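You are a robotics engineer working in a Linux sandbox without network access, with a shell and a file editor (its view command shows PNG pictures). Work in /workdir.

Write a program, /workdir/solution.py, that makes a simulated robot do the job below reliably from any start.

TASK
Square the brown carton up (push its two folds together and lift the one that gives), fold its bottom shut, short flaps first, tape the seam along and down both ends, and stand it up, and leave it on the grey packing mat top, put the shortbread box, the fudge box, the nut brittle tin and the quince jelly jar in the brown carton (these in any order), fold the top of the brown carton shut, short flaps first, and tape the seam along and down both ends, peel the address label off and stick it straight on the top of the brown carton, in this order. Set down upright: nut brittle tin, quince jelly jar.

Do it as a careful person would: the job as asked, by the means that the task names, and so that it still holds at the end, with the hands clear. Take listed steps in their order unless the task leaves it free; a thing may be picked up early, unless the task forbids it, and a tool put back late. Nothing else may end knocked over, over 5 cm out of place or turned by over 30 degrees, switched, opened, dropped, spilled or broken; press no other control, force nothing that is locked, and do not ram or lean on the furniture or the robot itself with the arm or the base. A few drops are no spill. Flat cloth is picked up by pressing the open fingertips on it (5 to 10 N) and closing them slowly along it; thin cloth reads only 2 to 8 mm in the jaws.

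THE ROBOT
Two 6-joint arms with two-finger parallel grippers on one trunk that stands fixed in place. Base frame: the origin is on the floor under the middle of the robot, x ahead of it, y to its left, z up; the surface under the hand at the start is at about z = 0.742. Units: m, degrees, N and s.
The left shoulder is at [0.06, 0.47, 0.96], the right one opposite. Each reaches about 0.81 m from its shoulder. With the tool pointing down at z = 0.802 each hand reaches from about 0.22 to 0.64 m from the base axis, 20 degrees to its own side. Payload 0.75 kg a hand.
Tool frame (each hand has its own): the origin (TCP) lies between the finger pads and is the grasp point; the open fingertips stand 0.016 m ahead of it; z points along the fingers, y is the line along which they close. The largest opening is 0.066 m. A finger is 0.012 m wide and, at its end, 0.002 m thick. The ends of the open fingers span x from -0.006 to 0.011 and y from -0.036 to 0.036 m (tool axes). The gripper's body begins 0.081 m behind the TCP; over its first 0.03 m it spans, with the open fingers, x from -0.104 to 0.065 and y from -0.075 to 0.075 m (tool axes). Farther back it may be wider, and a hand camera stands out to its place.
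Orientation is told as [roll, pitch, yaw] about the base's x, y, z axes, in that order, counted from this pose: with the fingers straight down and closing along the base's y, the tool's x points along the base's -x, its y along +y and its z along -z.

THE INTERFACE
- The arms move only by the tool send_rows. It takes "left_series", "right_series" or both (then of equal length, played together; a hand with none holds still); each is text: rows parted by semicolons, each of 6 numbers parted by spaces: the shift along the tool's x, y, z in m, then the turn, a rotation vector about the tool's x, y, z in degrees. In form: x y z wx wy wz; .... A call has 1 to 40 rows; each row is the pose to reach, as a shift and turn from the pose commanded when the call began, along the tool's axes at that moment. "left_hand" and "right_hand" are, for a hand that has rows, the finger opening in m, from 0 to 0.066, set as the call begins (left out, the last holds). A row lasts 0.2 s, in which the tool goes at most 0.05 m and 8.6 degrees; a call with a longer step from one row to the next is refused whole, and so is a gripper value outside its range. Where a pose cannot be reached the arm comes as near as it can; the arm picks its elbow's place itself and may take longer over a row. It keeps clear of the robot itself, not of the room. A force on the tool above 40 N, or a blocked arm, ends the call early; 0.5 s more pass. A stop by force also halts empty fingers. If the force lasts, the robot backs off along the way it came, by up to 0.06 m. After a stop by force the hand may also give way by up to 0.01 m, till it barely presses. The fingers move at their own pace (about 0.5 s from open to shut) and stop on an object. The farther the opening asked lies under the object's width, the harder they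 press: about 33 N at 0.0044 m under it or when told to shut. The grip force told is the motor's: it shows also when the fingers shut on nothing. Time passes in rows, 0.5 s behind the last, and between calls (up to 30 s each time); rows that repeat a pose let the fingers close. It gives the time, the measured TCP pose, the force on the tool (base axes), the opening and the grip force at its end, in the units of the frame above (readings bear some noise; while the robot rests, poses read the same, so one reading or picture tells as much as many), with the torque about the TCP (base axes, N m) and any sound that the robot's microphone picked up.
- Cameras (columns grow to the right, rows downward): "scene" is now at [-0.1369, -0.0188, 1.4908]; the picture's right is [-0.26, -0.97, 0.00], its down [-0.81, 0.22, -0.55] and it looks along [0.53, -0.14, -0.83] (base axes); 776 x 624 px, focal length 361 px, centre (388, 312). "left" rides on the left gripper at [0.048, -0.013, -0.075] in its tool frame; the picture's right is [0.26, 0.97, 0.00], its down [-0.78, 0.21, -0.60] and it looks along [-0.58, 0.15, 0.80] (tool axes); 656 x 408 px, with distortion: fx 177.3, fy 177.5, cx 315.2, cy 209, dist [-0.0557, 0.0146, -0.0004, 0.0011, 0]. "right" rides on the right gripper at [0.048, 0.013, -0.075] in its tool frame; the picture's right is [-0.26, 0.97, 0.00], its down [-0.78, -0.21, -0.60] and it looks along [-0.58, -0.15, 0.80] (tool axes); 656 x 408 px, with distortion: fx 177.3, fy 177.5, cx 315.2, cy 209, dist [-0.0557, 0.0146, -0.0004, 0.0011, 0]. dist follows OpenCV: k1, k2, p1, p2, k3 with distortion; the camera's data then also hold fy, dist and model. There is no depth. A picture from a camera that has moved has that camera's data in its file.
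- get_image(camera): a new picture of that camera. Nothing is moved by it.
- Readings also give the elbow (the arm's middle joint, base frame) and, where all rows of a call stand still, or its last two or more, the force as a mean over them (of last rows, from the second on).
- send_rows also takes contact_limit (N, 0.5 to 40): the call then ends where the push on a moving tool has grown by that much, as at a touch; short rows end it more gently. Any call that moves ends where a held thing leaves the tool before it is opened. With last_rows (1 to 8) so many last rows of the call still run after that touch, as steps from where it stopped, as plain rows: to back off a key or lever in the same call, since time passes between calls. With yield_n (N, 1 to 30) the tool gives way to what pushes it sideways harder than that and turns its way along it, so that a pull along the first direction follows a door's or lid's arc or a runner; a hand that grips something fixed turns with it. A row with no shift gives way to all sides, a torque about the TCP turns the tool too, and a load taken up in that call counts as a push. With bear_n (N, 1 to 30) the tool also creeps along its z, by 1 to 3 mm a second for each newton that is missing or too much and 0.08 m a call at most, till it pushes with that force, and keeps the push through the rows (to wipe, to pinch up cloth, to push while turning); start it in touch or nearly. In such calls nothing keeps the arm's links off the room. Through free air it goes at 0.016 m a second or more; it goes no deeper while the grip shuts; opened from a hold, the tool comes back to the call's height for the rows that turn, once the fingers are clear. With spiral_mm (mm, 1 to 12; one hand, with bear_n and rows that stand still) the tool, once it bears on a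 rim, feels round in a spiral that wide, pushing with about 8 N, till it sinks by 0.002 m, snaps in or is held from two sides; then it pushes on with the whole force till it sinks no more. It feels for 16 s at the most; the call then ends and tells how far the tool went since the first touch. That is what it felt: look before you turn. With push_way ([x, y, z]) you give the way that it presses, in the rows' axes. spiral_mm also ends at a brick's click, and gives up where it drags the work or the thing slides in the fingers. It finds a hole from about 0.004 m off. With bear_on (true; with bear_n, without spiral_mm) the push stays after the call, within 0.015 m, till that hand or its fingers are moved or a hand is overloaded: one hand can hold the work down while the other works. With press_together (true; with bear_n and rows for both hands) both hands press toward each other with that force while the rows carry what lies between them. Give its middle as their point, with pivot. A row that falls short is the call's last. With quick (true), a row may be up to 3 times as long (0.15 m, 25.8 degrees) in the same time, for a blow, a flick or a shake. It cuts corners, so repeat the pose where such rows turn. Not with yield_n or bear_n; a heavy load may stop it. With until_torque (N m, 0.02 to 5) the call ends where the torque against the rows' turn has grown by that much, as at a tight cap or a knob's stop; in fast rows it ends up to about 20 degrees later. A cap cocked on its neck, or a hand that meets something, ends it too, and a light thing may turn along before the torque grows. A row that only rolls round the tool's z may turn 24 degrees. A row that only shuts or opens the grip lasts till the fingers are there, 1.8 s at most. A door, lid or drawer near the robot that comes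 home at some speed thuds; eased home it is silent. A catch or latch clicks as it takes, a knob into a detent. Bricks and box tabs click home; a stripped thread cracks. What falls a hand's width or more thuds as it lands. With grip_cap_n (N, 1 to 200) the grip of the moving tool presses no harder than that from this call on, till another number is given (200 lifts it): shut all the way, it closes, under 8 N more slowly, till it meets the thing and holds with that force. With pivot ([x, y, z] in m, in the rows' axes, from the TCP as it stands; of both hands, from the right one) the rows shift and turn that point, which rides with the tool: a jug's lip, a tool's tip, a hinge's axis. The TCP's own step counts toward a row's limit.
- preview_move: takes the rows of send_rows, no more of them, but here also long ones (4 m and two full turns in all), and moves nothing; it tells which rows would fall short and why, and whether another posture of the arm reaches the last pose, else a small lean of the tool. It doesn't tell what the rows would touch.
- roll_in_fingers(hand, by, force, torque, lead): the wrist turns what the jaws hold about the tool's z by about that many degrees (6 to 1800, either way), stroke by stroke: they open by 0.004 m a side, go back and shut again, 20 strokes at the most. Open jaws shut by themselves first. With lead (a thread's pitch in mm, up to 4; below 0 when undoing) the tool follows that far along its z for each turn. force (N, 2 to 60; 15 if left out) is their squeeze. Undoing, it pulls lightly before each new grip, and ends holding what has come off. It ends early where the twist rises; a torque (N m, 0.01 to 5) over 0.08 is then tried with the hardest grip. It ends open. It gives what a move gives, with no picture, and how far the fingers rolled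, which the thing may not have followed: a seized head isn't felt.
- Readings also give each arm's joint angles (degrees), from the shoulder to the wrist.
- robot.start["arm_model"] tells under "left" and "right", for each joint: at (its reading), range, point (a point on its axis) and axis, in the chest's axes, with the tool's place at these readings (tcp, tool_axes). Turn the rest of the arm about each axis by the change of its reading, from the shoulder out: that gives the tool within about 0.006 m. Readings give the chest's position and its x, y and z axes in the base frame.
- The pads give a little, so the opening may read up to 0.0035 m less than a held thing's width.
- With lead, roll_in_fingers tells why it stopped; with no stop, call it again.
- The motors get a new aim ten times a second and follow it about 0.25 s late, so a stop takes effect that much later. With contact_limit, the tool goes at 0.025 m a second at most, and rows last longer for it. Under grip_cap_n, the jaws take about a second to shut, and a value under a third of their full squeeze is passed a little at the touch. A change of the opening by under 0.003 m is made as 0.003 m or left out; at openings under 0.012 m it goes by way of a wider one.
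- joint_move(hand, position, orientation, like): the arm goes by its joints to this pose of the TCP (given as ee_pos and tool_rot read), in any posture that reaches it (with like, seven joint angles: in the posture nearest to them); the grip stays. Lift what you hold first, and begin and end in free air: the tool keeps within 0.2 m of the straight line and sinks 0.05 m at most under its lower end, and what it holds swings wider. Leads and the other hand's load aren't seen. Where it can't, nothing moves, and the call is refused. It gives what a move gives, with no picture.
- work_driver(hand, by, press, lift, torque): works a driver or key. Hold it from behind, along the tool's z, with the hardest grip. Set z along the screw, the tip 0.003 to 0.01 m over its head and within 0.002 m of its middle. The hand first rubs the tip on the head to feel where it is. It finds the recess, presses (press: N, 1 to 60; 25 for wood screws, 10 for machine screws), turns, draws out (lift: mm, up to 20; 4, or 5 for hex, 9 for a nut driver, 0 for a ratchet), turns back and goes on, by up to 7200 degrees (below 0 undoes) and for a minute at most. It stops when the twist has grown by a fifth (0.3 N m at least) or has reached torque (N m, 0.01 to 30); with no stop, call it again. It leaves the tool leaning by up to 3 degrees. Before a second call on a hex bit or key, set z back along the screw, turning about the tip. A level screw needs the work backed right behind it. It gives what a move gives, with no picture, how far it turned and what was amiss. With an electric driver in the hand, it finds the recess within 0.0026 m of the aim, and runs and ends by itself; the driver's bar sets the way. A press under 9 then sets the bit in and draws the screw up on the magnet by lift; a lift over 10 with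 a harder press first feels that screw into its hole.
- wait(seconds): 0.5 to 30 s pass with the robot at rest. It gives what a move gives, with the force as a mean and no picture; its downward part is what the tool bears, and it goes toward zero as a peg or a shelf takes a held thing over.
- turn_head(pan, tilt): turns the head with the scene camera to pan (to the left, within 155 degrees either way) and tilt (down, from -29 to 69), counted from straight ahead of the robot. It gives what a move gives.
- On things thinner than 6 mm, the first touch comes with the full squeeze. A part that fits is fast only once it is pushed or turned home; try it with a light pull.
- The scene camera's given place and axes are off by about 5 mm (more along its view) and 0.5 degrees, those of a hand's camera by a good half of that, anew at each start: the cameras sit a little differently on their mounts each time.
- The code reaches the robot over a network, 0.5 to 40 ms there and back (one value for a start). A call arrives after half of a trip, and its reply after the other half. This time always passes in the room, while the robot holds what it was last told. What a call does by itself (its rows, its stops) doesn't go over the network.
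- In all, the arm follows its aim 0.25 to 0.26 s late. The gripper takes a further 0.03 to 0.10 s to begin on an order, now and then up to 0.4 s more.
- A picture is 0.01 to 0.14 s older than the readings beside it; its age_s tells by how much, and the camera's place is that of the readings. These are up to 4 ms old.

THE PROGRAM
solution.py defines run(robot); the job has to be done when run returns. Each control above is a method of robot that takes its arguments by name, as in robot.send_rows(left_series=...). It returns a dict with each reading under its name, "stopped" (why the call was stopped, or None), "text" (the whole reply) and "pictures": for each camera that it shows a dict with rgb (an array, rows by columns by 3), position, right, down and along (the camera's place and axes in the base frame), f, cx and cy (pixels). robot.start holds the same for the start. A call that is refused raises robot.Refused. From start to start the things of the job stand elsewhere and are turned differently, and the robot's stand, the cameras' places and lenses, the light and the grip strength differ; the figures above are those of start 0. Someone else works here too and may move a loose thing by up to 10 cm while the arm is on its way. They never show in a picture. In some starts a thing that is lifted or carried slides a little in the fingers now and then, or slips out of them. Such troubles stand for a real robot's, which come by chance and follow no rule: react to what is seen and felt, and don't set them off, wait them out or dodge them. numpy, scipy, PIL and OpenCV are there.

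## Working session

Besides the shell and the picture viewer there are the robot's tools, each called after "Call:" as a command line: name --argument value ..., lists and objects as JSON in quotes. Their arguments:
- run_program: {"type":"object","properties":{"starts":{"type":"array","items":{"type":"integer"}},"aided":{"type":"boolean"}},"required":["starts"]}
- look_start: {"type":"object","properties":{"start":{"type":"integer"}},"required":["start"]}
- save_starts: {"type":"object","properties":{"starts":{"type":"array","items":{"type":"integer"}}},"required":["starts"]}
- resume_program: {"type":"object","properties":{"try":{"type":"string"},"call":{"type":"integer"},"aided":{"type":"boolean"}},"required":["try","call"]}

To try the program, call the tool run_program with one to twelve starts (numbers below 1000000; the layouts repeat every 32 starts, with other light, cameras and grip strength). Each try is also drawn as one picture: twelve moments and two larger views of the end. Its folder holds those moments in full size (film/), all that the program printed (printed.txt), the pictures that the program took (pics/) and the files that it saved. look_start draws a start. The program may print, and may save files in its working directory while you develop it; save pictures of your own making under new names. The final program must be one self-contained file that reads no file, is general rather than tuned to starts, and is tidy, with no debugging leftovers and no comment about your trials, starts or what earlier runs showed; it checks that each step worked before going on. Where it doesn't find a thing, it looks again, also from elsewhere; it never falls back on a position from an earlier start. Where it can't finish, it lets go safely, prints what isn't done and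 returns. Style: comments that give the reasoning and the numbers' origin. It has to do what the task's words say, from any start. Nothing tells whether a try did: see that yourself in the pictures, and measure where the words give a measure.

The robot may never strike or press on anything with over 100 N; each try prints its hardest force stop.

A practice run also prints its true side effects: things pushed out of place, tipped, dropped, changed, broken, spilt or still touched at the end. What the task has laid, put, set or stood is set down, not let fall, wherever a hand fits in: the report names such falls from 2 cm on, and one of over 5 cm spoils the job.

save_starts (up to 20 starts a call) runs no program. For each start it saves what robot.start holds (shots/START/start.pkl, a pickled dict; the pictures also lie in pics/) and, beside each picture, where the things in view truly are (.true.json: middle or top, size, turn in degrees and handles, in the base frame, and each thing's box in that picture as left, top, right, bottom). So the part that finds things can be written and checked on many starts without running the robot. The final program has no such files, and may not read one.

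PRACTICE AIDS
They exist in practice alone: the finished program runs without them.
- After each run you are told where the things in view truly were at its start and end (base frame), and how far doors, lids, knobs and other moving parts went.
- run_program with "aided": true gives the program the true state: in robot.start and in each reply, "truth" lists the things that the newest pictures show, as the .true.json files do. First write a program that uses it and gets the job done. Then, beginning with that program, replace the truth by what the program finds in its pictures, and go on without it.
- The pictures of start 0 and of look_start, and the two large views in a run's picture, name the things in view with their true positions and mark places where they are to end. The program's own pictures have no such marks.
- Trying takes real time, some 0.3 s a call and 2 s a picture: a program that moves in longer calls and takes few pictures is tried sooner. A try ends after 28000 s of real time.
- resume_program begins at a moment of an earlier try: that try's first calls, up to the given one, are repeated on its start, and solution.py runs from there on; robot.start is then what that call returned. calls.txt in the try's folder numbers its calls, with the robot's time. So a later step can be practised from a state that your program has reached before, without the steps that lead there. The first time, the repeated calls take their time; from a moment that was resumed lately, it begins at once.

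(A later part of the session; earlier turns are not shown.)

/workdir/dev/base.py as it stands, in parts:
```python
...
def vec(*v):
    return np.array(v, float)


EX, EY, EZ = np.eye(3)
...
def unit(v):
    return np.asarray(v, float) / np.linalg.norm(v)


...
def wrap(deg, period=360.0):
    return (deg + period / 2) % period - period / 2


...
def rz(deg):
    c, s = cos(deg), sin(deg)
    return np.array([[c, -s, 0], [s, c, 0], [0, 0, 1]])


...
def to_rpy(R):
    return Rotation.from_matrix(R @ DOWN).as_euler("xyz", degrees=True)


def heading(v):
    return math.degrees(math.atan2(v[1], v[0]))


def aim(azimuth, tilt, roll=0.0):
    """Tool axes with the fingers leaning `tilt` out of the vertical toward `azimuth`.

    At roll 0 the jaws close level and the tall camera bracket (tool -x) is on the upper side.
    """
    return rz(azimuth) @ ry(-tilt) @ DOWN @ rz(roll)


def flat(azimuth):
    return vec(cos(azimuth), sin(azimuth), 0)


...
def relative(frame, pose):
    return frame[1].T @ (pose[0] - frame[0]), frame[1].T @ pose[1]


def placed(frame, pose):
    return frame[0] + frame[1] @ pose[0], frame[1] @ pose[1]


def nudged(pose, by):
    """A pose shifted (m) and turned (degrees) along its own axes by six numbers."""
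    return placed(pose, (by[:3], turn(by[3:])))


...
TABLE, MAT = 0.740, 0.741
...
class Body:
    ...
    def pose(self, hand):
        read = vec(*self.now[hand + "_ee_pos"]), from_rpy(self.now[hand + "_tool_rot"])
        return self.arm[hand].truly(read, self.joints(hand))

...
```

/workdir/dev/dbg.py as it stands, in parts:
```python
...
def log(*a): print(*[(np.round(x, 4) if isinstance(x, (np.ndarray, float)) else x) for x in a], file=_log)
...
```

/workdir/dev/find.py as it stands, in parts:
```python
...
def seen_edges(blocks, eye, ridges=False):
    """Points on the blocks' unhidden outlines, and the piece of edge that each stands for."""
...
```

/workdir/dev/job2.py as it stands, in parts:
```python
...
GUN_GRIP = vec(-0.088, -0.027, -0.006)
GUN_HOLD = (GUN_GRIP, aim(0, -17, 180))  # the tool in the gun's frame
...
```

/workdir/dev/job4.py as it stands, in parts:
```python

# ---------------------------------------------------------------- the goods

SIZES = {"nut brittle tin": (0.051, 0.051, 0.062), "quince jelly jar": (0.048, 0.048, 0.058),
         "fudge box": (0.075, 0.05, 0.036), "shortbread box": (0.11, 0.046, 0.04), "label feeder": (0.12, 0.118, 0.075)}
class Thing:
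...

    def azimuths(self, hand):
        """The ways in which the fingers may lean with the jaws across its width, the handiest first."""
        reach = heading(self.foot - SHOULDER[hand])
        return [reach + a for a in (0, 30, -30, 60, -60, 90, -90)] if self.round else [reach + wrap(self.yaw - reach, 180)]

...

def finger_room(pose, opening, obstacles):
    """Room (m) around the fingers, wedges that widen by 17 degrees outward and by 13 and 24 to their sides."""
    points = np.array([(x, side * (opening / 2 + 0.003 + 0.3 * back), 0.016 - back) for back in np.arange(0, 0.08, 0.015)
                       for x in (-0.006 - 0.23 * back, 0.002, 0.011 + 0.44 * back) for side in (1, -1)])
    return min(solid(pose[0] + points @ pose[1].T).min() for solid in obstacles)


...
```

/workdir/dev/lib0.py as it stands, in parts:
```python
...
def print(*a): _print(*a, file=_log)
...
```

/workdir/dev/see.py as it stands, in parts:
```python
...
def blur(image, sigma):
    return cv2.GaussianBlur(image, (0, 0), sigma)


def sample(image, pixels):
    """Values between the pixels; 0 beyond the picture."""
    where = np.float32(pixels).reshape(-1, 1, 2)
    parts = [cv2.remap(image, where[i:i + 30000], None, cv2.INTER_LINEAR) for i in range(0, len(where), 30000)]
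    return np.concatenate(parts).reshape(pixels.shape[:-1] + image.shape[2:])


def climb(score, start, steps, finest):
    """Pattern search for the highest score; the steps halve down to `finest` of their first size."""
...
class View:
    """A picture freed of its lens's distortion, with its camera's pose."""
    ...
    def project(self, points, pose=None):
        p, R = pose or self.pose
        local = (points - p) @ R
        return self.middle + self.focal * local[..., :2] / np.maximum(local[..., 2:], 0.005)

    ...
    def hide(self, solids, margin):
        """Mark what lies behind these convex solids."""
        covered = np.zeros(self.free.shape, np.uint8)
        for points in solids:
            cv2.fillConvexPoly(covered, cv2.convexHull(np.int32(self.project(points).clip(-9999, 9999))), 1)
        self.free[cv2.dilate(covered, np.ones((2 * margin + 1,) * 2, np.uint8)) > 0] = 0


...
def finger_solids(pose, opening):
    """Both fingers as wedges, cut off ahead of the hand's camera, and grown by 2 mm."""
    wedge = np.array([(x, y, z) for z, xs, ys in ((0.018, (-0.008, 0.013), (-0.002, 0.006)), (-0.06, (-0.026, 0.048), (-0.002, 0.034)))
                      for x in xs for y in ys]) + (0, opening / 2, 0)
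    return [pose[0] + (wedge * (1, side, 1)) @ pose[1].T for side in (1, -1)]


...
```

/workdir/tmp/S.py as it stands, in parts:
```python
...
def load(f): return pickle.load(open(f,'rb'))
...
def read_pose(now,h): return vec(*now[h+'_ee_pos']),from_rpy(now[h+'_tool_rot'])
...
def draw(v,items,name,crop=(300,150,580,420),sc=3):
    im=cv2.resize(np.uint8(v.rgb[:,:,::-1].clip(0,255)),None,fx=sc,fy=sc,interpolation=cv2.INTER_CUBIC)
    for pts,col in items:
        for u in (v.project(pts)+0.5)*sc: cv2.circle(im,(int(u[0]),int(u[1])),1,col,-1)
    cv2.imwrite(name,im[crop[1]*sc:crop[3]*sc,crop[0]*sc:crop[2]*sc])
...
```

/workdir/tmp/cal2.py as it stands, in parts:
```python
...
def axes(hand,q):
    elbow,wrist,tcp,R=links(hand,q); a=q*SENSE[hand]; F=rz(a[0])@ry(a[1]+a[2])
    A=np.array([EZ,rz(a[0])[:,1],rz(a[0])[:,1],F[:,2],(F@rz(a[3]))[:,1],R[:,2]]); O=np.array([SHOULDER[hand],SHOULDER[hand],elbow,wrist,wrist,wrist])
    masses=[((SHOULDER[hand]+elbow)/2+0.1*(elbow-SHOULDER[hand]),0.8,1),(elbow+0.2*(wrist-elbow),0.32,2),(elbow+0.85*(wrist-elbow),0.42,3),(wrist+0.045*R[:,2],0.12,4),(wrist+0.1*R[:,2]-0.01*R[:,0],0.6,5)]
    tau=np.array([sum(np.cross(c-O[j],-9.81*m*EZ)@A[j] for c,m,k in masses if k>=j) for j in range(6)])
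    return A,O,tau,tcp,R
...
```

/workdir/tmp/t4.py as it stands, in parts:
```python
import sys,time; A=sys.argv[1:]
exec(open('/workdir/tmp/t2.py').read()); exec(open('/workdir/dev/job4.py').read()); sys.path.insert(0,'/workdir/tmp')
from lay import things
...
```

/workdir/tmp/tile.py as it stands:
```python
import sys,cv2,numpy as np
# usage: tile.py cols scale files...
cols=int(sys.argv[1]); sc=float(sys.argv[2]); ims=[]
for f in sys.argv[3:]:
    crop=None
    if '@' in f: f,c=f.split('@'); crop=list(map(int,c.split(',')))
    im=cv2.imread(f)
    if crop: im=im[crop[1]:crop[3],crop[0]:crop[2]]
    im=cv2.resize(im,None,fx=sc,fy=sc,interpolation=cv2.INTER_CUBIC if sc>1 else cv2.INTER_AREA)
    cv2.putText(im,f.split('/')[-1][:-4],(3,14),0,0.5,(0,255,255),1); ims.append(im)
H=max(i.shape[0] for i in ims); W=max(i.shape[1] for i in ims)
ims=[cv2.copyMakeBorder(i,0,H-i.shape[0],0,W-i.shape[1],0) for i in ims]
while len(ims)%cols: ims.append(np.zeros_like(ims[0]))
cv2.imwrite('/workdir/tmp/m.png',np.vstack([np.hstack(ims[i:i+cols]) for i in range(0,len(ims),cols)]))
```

View /workdir/tmp/m.png

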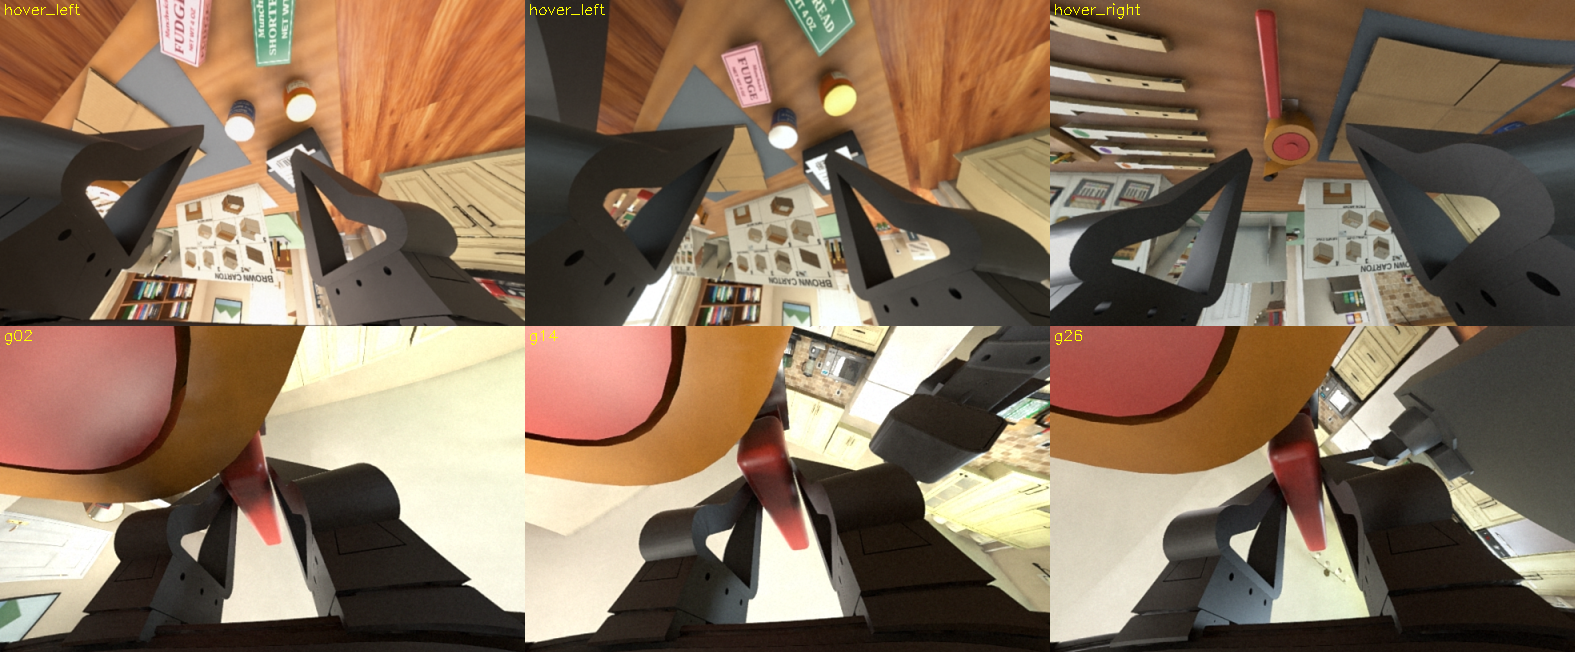

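```bash
cd /workdir && python3 - <<'E'
s=open('dev/job4.py').read()
i=s.index('# ---------------------------------------------------------------- the goods'); j=s.index('def finger_room')
open('dev/thing.py','w').write('\n\n'+s[i:j].rstrip()+'\n')
open('dev/job4.py','w').write('\n\n# ---------------------------------------------------------------- packing\n\n'+s[j:])
s=open('dev/thing.py').read()
s=s.replace('''    def azimuths(self''','''    def faces(self, eye):
        """Points on its top, and on the sides that face the eye."""
        rim = self.rim()
        top = np.vstack([self.top + (rim[::2] - self.foot) * share for share in (0.4, 0.8)])
        ahead = rim[(rim - self.foot) @ unit((eye - self.foot) * (1, 1, 0)) > 0.3 * self.size[1]]
        ahead = ahead[self(ahead + 0.005 * unit(eye - self.foot) + 0.01 * EZ) > 0.001]
        return top, np.vstack([ahead + share * self.size[2] * EZ for share in (0.2, 0.45, 0.7)])

    def edges(self, eye):
        if self.round:
            return circle((self.top, np.eye(3)), self.size[0] / 2)
        return seen_edges(((self.foot + self.top)[None] / 2, rz(self.yaw)[None], self.size[None] / 2), eye, True)

    def azimuths(self''')
open('dev/thing.py','w').write(s)
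E
cat >> dev/find.py <<'E'


def circle(pose, radius, count=36):
    """Points round a circle in a frame's x-y plane, and the piece of edge that each stands for."""
    ring = np.array([flat(angle) for angle in np.arange(count) * 360 / count])
    return pose[0] + radius * ring @ pose[1].T, 2 * math.pi * radius / count * np.cross(EZ, ring) @ pose[1].T


def tints(view, mat):
    """Redness, blueness and brightness as logarithms, counted from the mat's grey to be free of light and camera."""
    logs = np.log(blur(view.rgb, 0.8) + 8)
    spots = vec(*mat[:2], MAT) + np.array([(x, y, 0) for x in np.linspace(-0.145, 0.145, 30) for y in np.linspace(-0.205, 0.205, 40)])
    pixels = view.project(spots)
    found = sample(logs, pixels)[sample(view.free, pixels) > 0.99]
    warm = found[:, 0] - found[:, 2]
    r, g, b = np.moveaxis(logs - np.median(found[warm < np.percentile(warm, 6) + 0.15], axis=0), 2, 0)
    return r - g, b - g, g
E
echo "exec(open('/workdir/dev/thing.py').read())
def scenes():
    for n in (1,7,8,10,12,14,16,23,29,31,34,37):
        p,T,now=load('runs/067_start%d/scene.pkl'%n); yield '67_%d'%n,true_view(p,now,mat_of(n)),mat_of(n),{**shot(n%32)[1],**T}
    for n in range(32):
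        S,T=shot(n); yield 's%d'%n,true_view(S['pictures']['scene'],S,mat_of(n)),mat_of(n),T
def true_thing(T,k): return Thing(k,*T[k]['centre'][:2],T[k]['yaw'])" >> tmp/S.py
cat > tmp/f2.py <<'E'
exec(open('/workdir/tmp/S.py').read())
R={}
for name,v,mat,T in scenes():
    t=np.dstack(tints(v,mat))
    def add(k,pts):
        px=v.project(pts); ok=sample(v.free,px)>.99
        if ok.mean()>.8: R.setdefault(k,[]).append(np.median(sample(t,px)[ok],axis=0))
    for k in list(SIZES)[:4]:
        if k in T:
            for part,pts in zip(('top','side'),true_thing(T,k).faces(v.pose[0])): add(k+' '+part,pts)
    if 'address label' in T:
        f=T['address label']; c=vec(*f['centre']); Rz=rz(f['yaw']); add('label',c+np.array([(x,y,0) for x in(-.032,.032) for y in (-.04,0,.04)])@Rz.T); add('feeder',c+np.array([(x,y,0) for x in(-.05,.05) for y in (0.0,.03,.06)])@Rz.T)
    if 'red tape gun' in T:
        g=T['red tape gun']; Rz=rz(g['yaw']); c=vec(*g['centre'])+Rz@vec(.0305,.009,0)
        add('hub',circle((c+.028*EZ,Rz),.022)[0]); add('ring',circle((c+.026*EZ,Rz),.046)[0]); add('handle',c+np.array([(x,-.027,.012) for x in np.linspace(-.17,-.08,6)])@Rz.T)
    add('table',np.array([(mat[0]+.2,mat[1]-y,TABLE) for y in np.linspace(0,.2,6)]))
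for k,a in R.items(): a=np.array(a); print(k.ljust(22),len(a),*['%5.2f..%5.2f..%5.2f |'%(*np.percentile(a[:,i],(0,50,100)),) for i in range(3)])
E
python3 tmp/f2.py
```

```text
nut brittle tin top    43 -0.07.. 0.05.. 0.09 | -0.11..-0.04.. 0.04 |  0.36.. 0.62.. 1.00 |
nut brittle tin side   44 -0.20..-0.01.. 0.13 |  0.07.. 0.23.. 0.47 | -0.87..-0.53..-0.02 |
quince jelly jar top   41 -0.05.. 0.11.. 0.25 | -0.79..-0.54..-0.10 |  0.31.. 0.54.. 0.74 |
quince jelly jar side  44  0.15.. 0.37.. 0.80 | -1.06..-0.30..-0.19 | -0.74..-0.21.. 0.20 |
fudge box top          44 -0.06.. 0.12.. 0.35 | -0.05.. 0.01.. 0.05 |  0.36.. 0.54.. 0.79 |
fudge box side         44  0.31.. 0.42.. 0.49 | -0.19..-0.05.. 0.01 | -0.59..-0.30.. 0.23 |
shortbread box top     44 -0.28..-0.12.. 0.01 | -0.19..-0.11..-0.03 |  0.27.. 0.45.. 0.62 |
shortbread box side    44 -0.31..-0.18.. 0.28 | -0.33..-0.28..-0.20 | -0.91..-0.50.. 0.20 |
label                  26 -0.06.. 0.04.. 0.06 | -0.06..-0.02.. 0.03 |  0.46.. 0.74.. 1.00 |
feeder                 24 -0.01.. 0.02.. 0.05 | -0.04..-0.01.. 0.01 | -0.17..-0.09.. 0.12 |
hub                    16  0.46.. 0.71.. 0.99 | -0.17..-0.11..-0.07 | -0.22..-0.12.. 0.19 |
ring                   16  0.18.. 0.33.. 0.42 | -0.75..-0.40..-0.21 |  0.16.. 0.30.. 0.54 |
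handle                 16  0.62.. 0.77.. 0.95 | -0.16..-0.11..-0.09 | -0.32..-0.18.. 0.04 |
table                  18  0.30.. 0.34.. 0.38 | -0.49..-0.41..-0.37 | -0.04.. 0.10.. 0.29 |
```

```bash
cd /workdir && cat > tmp/g1.py <<'E'
exec(open('/workdir/tmp/S.py').read())
cal=load('runs/043_start4/cal.pkl')
def gview(k):
    p,T,now=load('runs/064_start4/g%02d.pkl'%k); g,h=load('runs/064_start4/h%02d.pkl'%k)
    v=View(p); v.pose=nudged(relative(read_pose(now,'right'),v.told),cal[2]['right'][9:])   # in tool axes
    v.hide(finger_solids((np.zeros(3),np.eye(3)),now['right_opening']),0); return v,h,now
def inv(h): return relative(h,(np.zeros(3),np.eye(3)))
def gun_edges(g,eye,P):
    E=[circle(placed(g,(P[1]*EZ,np.eye(3))),P[0],72),circle(placed(g,(P[3]*EZ,np.eye(3))),P[2],72),circle(placed(g,(P[3]*EZ,np.eye(3))),P[4],72),
       seen_edges(((g[0]+g[1]@vec((P[5]+P[6])/2,P[7],P[10]))[None],g[1][None],vec((P[6]-P[5])/2,P[8],P[9])[None]),eye)]
    return [np.vstack(x) for x in zip(*E)]
P0=vec(.036,.028,.053,.024,.038,-.184,-.051,-.027,.0117,.016,0)
if __name__=='__main__' and len(sys.argv)==1:
  for k in (2,8,14,20,23,26):
    v,h,now=gview(k); v.rgb=v.rgb*(0.6+0.4*v.free[...,None]); print(k,h[0]*1000,to_rpy(h[1]),now['right_opening'])
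    draw(v,[(gun_edges(inv(h),v.pose[0],P0)[0],(0,255,0))],'tmp/g%02d.png'%k,(0,0,480,330),2)
E
python3 tmp/g1.py; python3 tmp/tile.py 3 0.55 tmp/g{02,08,14,20,23,26}.png
```

```text
2 [-85.52 -26.78  -2.92] [  0.53 -20.08 179.43] 0.0218
8 [-87.96 -26.91  -3.4 ] [  2.   -15.21 165.71] 0.0253
14 [-90.64 -27.29  -3.11] [ -0.08 -15.49 179.49] 0.0218
20 [-91.49 -28.18  -3.28] [ -0.53 -15.38 178.59] 0.0218
23 [-91.62 -27.92  -3.02] [  0.3  -15.81 179.73] 0.0218
26 [-91.92 -27.96  -3.02] [   0.06  -15.24 -175.45] 0.0224
```

View /workdir/tmp/m.png

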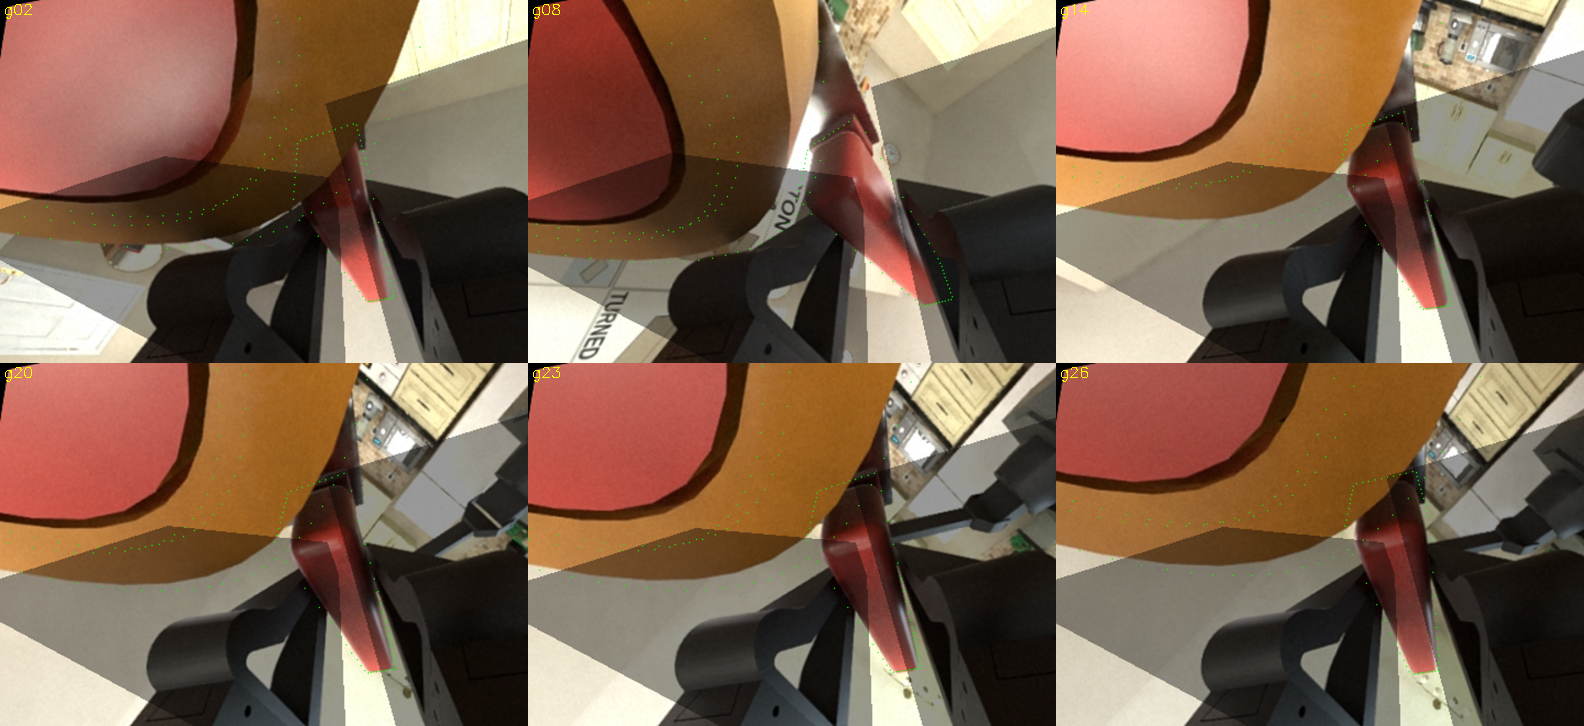

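```bash
cd /workdir && cat > dev/gunsee.py <<'E'


def find_hold(view, prior):
    """How the gun sits in the hand, and how well that explains the picture; the view's pose is in tool axes.

    The narrow fingers let it slip, pivot about the jaws' line and rock between them. Rays through a
    grid of pixels are cast at a plain model: the red hub, the orange roll and the red handle.
    """
    pixels = np.dstack(np.meshgrid(np.arange(20, 480, 6.0), np.arange(4, 330, 6.0))).reshape(-1, 2)
    colour = sample(blur(view.rgb, 1.5), pixels)
    r, g, b = np.log(colour + 8).T
    lit = ((colour[:, 0] - 40) / 30).clip(0, 1)  # the black fingers tell nothing
    red = (np.minimum(r - g - 0.12, 0.8 * (r - g) - (g - b)) / 0.08).clip(-1, 1) * lit
    orange = (np.minimum(g - b - 0.3, r - g - 0.12) / 0.1).clip(-1, 1).clip(None, -red) * lit
    rays = np.insert((pixels - view.middle) / view.focal, 2, 1.0, axis=1)
    rays = rays / np.linalg.norm(rays, axis=1, keepdims=True) @ view.pose[1].T

    def hold(by):
        return GUN_GRIP + (by[0], 0, by[1]), rz(by[3]) @ aim(0, by[2], 180)

    def score(by):
        p, R = hold(by)
        eye, way = p + R @ view.pose[0], rays @ R.T

        def within(radius, top, bottom):
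            first, last = ((z - eye[2]) / np.minimum(way[:, 2], -0.001) for z in (top, bottom))
            depth = (-way[:, :2] @ eye[:2] / (way[:, :2] ** 2).sum(axis=1)).clip(first, last)
            return ((radius - np.hypot(*(eye[:2] + depth[:, None] * way[:, :2]).T)) / 0.001 + 0.5).clip(0, 1)

        hub, roll = within(GP[0], GP[1], GP[1]), within(GP[2], GP[3], -GP[3])
        near, far = ((vec(-0.1175, GP[7], GP[6]) + sign * np.sign(way) * vec(0.0665, GP[4], GP[5]) - eye) / way for sign in (-1, 1))
        handle = ((far.min(axis=1) - near.max(axis=1)) / 0.004).clip(0, 1)
        return red @ np.maximum(hub, handle * (1 - roll)) + orange @ (roll * (1 - hub)) - (by[0] / 0.002) ** 2 - (by[1] / 0.001) ** 2

    find_hold.score = score
    p, R = prior
    rock = heading(-R[:, 0] * (1, 1, 0)) if False else wrap(heading(R[:, 0]))
    start = vec(p[0] - GUN_GRIP[0], p[2] - GUN_GRIP[2], math.degrees(math.atan2(R[0, 2], -R[2, 2])), 0)
    start = max((start + (0, 0, pivot, rock) for pivot in (-20, -10, 0, 10, 20) for rock in (-10, 0, 10)), key=score)
    value, by = climb(score, start, (0.004, 0.002, 4, 4), 0.05)
    return hold(by), value / (red.clip(0).sum() + orange.clip(0).sum() + 1)


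GP = vec(0.032, 0.028, 0.053, 0.024, 0.0117, 0.014, 0, -0.027)
E
cat > tmp/g2.py <<'E'
sys_argv=__import__('sys').argv; sys_argv.append('x')
exec(open('/workdir/tmp/g1.py').read()); exec(open('dev/gunsee.py').read())
ROLLER=vec(0.110,-0.058,0); GUN_GRIP=vec(-0.088,-0.027,-0.006); GUN_HOLD=(GUN_GRIP,aim(0,-17,180))
D=[gview(k) for k in range(1,29)]; S=[]
for v,h,now in D[::2]:
    find_hold(v,GUN_HOLD); rpy=to_rpy(h[1]); S.append((find_hold.score,vec(h[0][0]-GUN_GRIP[0],h[0][2]-GUN_GRIP[2],rpy[1],wrap(rpy[2]-180))))
def tot(g):
    GP[:]=g; return sum(s(by) for s,by in S)
val,g=climb(tot,GP.copy(),[.002]*8,.1); GP[:]=g; print(val,g*1000)
for k,(v,h,now) in enumerate(D):
    t0=time.time(); e,q=find_hold(v,GUN_HOLD); r=[relative(x,(ROLLER,np.eye(3)))[0] for x in (e,h)]
    if k%2: print(k+1,'%.1fs %.2f'%(time.time()-t0,q),e[0]*1000,to_rpy(e[1]),'|',h[0]*1000,to_rpy(h[1]),(r[0]-r[1])*1000)
E
python3 tmp/g2.py
```

```text
21417.39692590665 [ 30.25  25.25  49.    25.     9.7   21.75  -2.75 -26.75]
2 0.1s 0.93 [-84.25 -27.    -6.62] [   0.    -17.75 -179.5 ] | [-85.52 -26.78  -2.92] [  0.53 -20.08 179.43] [-0.2   2.77  4.25]
4 0.1s 0.90 [-85.   -27.    -5.75] [  0.  -18.  178.5] | [-86.01 -26.5   -3.57] [ -0.53 -20.25 177.82] [0.73 2.53 5.82]
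6 0.1s 0.88 [-86.5  -27.    -5.62] [  0. -17. 170.] | [-86.98 -27.69  -3.36] [ -0.86 -20.2  171.29] [ 2.69 -2.65  8.45]
8 0.1s 0.86 [-88. -27.  -7.] [  0. -17. 170.] | [-87.96 -26.91  -3.4 ] [  2.   -15.21 165.71] [-2.05 12.94 -9.03]
10 0.1s 0.81 [-90.75 -27.    -3.12] [  0.   -16.   179.25] | [-89.32 -27.28  -2.91] [ -0.85 -15.32 179.33] [ 0.68  0.82 -2.45]
12 0.1s 0.92 [-89. -27.  -8.] [   0.    -11.25 -180.  ] | [-90.93 -27.31  -2.88] [ -0.69 -15.63 179.49] [ 0.64  2.8  10.66]
14 0.2s 0.93 [-89.5 -27.   -7.5] [  0.   -11.75 179.5 ] | [-90.64 -27.29  -3.11] [ -0.08 -15.49 179.49] [1.27 0.42 8.67]
16 0.1s 0.94 [-89.25 -27.    -7.12] [  0.  -12.  179.5] | [-90.69 -27.7   -3.14] [ -1.05 -15.65 179.99] [1.26 0.04 9.26]
18 0.1s 0.92 [-89.25 -27.    -7.62] [   0.   -11.5 -180. ] | [-91.2  -28.07  -2.91] [ -0.98 -15.4  179.54] [0.3  3.65 9.56]
20 0.2s 0.92 [-89.   -27.    -8.25] [  0.   -11.25 179.25] | [-91.49 -28.18  -3.28] [ -0.53 -15.38 178.59] [-0.1   4.08 10.03]
22 0.2s 0.91 [-88.25 -27.    -9.75] [   0.     -9.75 -179.25] | [-91.94 -27.71  -3.21] [ -0.24 -15.32 179.78] [-0.7   4.31 13.51]
24 0.1s 0.90 [-87.5  -27.   -10.25] [   0.     -8.25 -179.75] | [-91.34 -27.71  -2.88] [   0.27  -15.59 -179.69] [ 0.86  0.22 18.24]
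26 0.1s 0.91 [-88.25 -27.   -10.12] [   0.     -8.25 -175.75] | [-91.92 -27.96  -3.02] [   0.06  -15.24 -175.45] [ 0.83 -0.43 17.09]
28 0.1s 0.91 [-90.5  -27.    -8.62] [   0.     -9.25 -171.75] | [-92.61 -27.9   -3.33] [  -0.18  -14.65 -171.46] [ 1.38 -0.24 13.26]
```

```bash
cd /workdir && python3 - <<'E'
s=open('dev/gunsee.py').read()
s=s.replace("eye, way = p + R @ view.pose[0], rays @ R.T\n","eye, way = p + R @ view.pose[0], rays @ R.T; eye0 = eye; eye = eye - (GP[8], GP[9], 0)\n").replace("vec(0.0665, GP[4], GP[5]) - eye)","vec(0.0665, GP[4], GP[5]) - eye0)").replace("0, -0.027)","0, -0.027, 0, 0)").replace("(by[1] / 0.001) ** 2","((by[1] - 0.003) / ZS) ** 2")
open('dev/gunsee.py','w').write(s+"ZS=0.0002\n")
s=open('tmp/g2.py').read().replace('[.002]*8','[.002]*10').replace("    if k%2:","    if k in (1,7,13,23): draw(v,[(gun_edges(placed(inv(e),(vec(GP[8],GP[9],0),np.eye(3))),v.pose[0],vec(GP[0],GP[1],GP[2],GP[3],GP[2],-.184-GP[8],-.051-GP[8],GP[7]-GP[9],GP[4],GP[5],GP[6]))[0],(0,255,0))],'tmp/g%02d.png'%(k+1),(0,0,480,330),2)\n    if k%2:")
open('tmp/g2.py','w').write(s)
E
python3 tmp/g2.py;  python3 tmp/tile.py 2 0.7 tmp/g{02,08,14,24}.png
```

```text
21689.866453394272 [ 30.5   26.5   48.5   26.     9.7   21.75  -2.75 -26.75   0.75  -1.25]
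2 0.2s 0.95 [-86.25 -27.    -3.12] [   0.    -21.   -179.75] | [-85.52 -26.78  -2.92] [  0.53 -20.08 179.43] [-0.95  1.94 -3.5 ]
4 0.2s 0.92 [-86. -27.  -3.] [  0.   -20.25 178.  ] | [-86.01 -26.5   -3.57] [ -0.53 -20.25 177.82] [0.1  0.78 0.79]
6 0.1s 0.89 [-85.75 -27.    -3.12] [  0.   -17.   168.25] | [-86.98 -27.69  -3.36] [ -0.86 -20.2  171.29] [ 2.53 -8.57 11.11]
8 0.1s 0.88 [-87.75 -27.    -3.12] [  0.   -15.25 166.  ] | [-87.96 -26.91  -3.4 ] [  2.   -15.21 165.71] [-0.09 -0.97  0.79]
10 0.1s 0.82 [-91.   -27.    -2.75] [  0.  -16.5 179. ] | [-89.32 -27.28  -2.91] [ -0.85 -15.32 179.33] [ 0.63 -0.06 -3.87]
12 0.1s 0.95 [-91.75 -27.    -3.12] [ -0.  -16.5 180. ] | [-90.93 -27.31  -2.88] [ -0.69 -15.63 179.49] [-0.42  2.8  -2.97]
14 0.2s 0.95 [-91.5  -27.    -3.12] [  0.   -16.   179.25] | [-90.64 -27.29  -3.11] [ -0.08 -15.49 179.49] [ 0.43 -0.47 -1.96]
16 0.1s 0.96 [-91.25 -27.    -3.12] [  0.   -16.25 179.5 ] | [-90.69 -27.7   -3.14] [ -1.05 -15.65 179.99] [ 0.18  0.02 -1.68]
18 0.2s 0.94 [-91.   -27.    -3.25] [  0.  -15.5 179.5] | [-91.2  -28.07  -2.91] [ -0.98 -15.4  179.54] [-0.35  1.89 -0.16]
20 0.2s 0.95 [-91.75 -27.    -3.25] [  0.   -16.5  179.25] | [-91.49 -28.18  -3.28] [ -0.53 -15.38 178.59] [-1.16  4.04 -3.5 ]
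22 0.2s 0.93 [-90.5  -27.    -3.37] [ -0.  -14.5 180. ] | [-91.94 -27.71  -3.21] [ -0.24 -15.32 179.78] [-0.75  1.72  3.15]
24 0.2s 0.95 [-91.5  -27.    -3.12] [   0.    -15.5  -179.75] | [-91.34 -27.71  -2.88] [   0.27  -15.59 -179.69] [ 0.21  0.24 -0.12]
26 0.1s 0.94 [-91.5  -27.    -3.25] [   0.   -14.5 -176. ] | [-91.92 -27.96  -3.02] [   0.06  -15.24 -175.45] [ 0.59 -1.06  2.22]
28 0.1s 0.94 [-93.5  -27.    -3.25] [   0.    -15.   -171.75] | [-92.61 -27.9   -3.33] [  -0.18  -14.65 -171.46] [ 0.71  0.19 -1.15]
```

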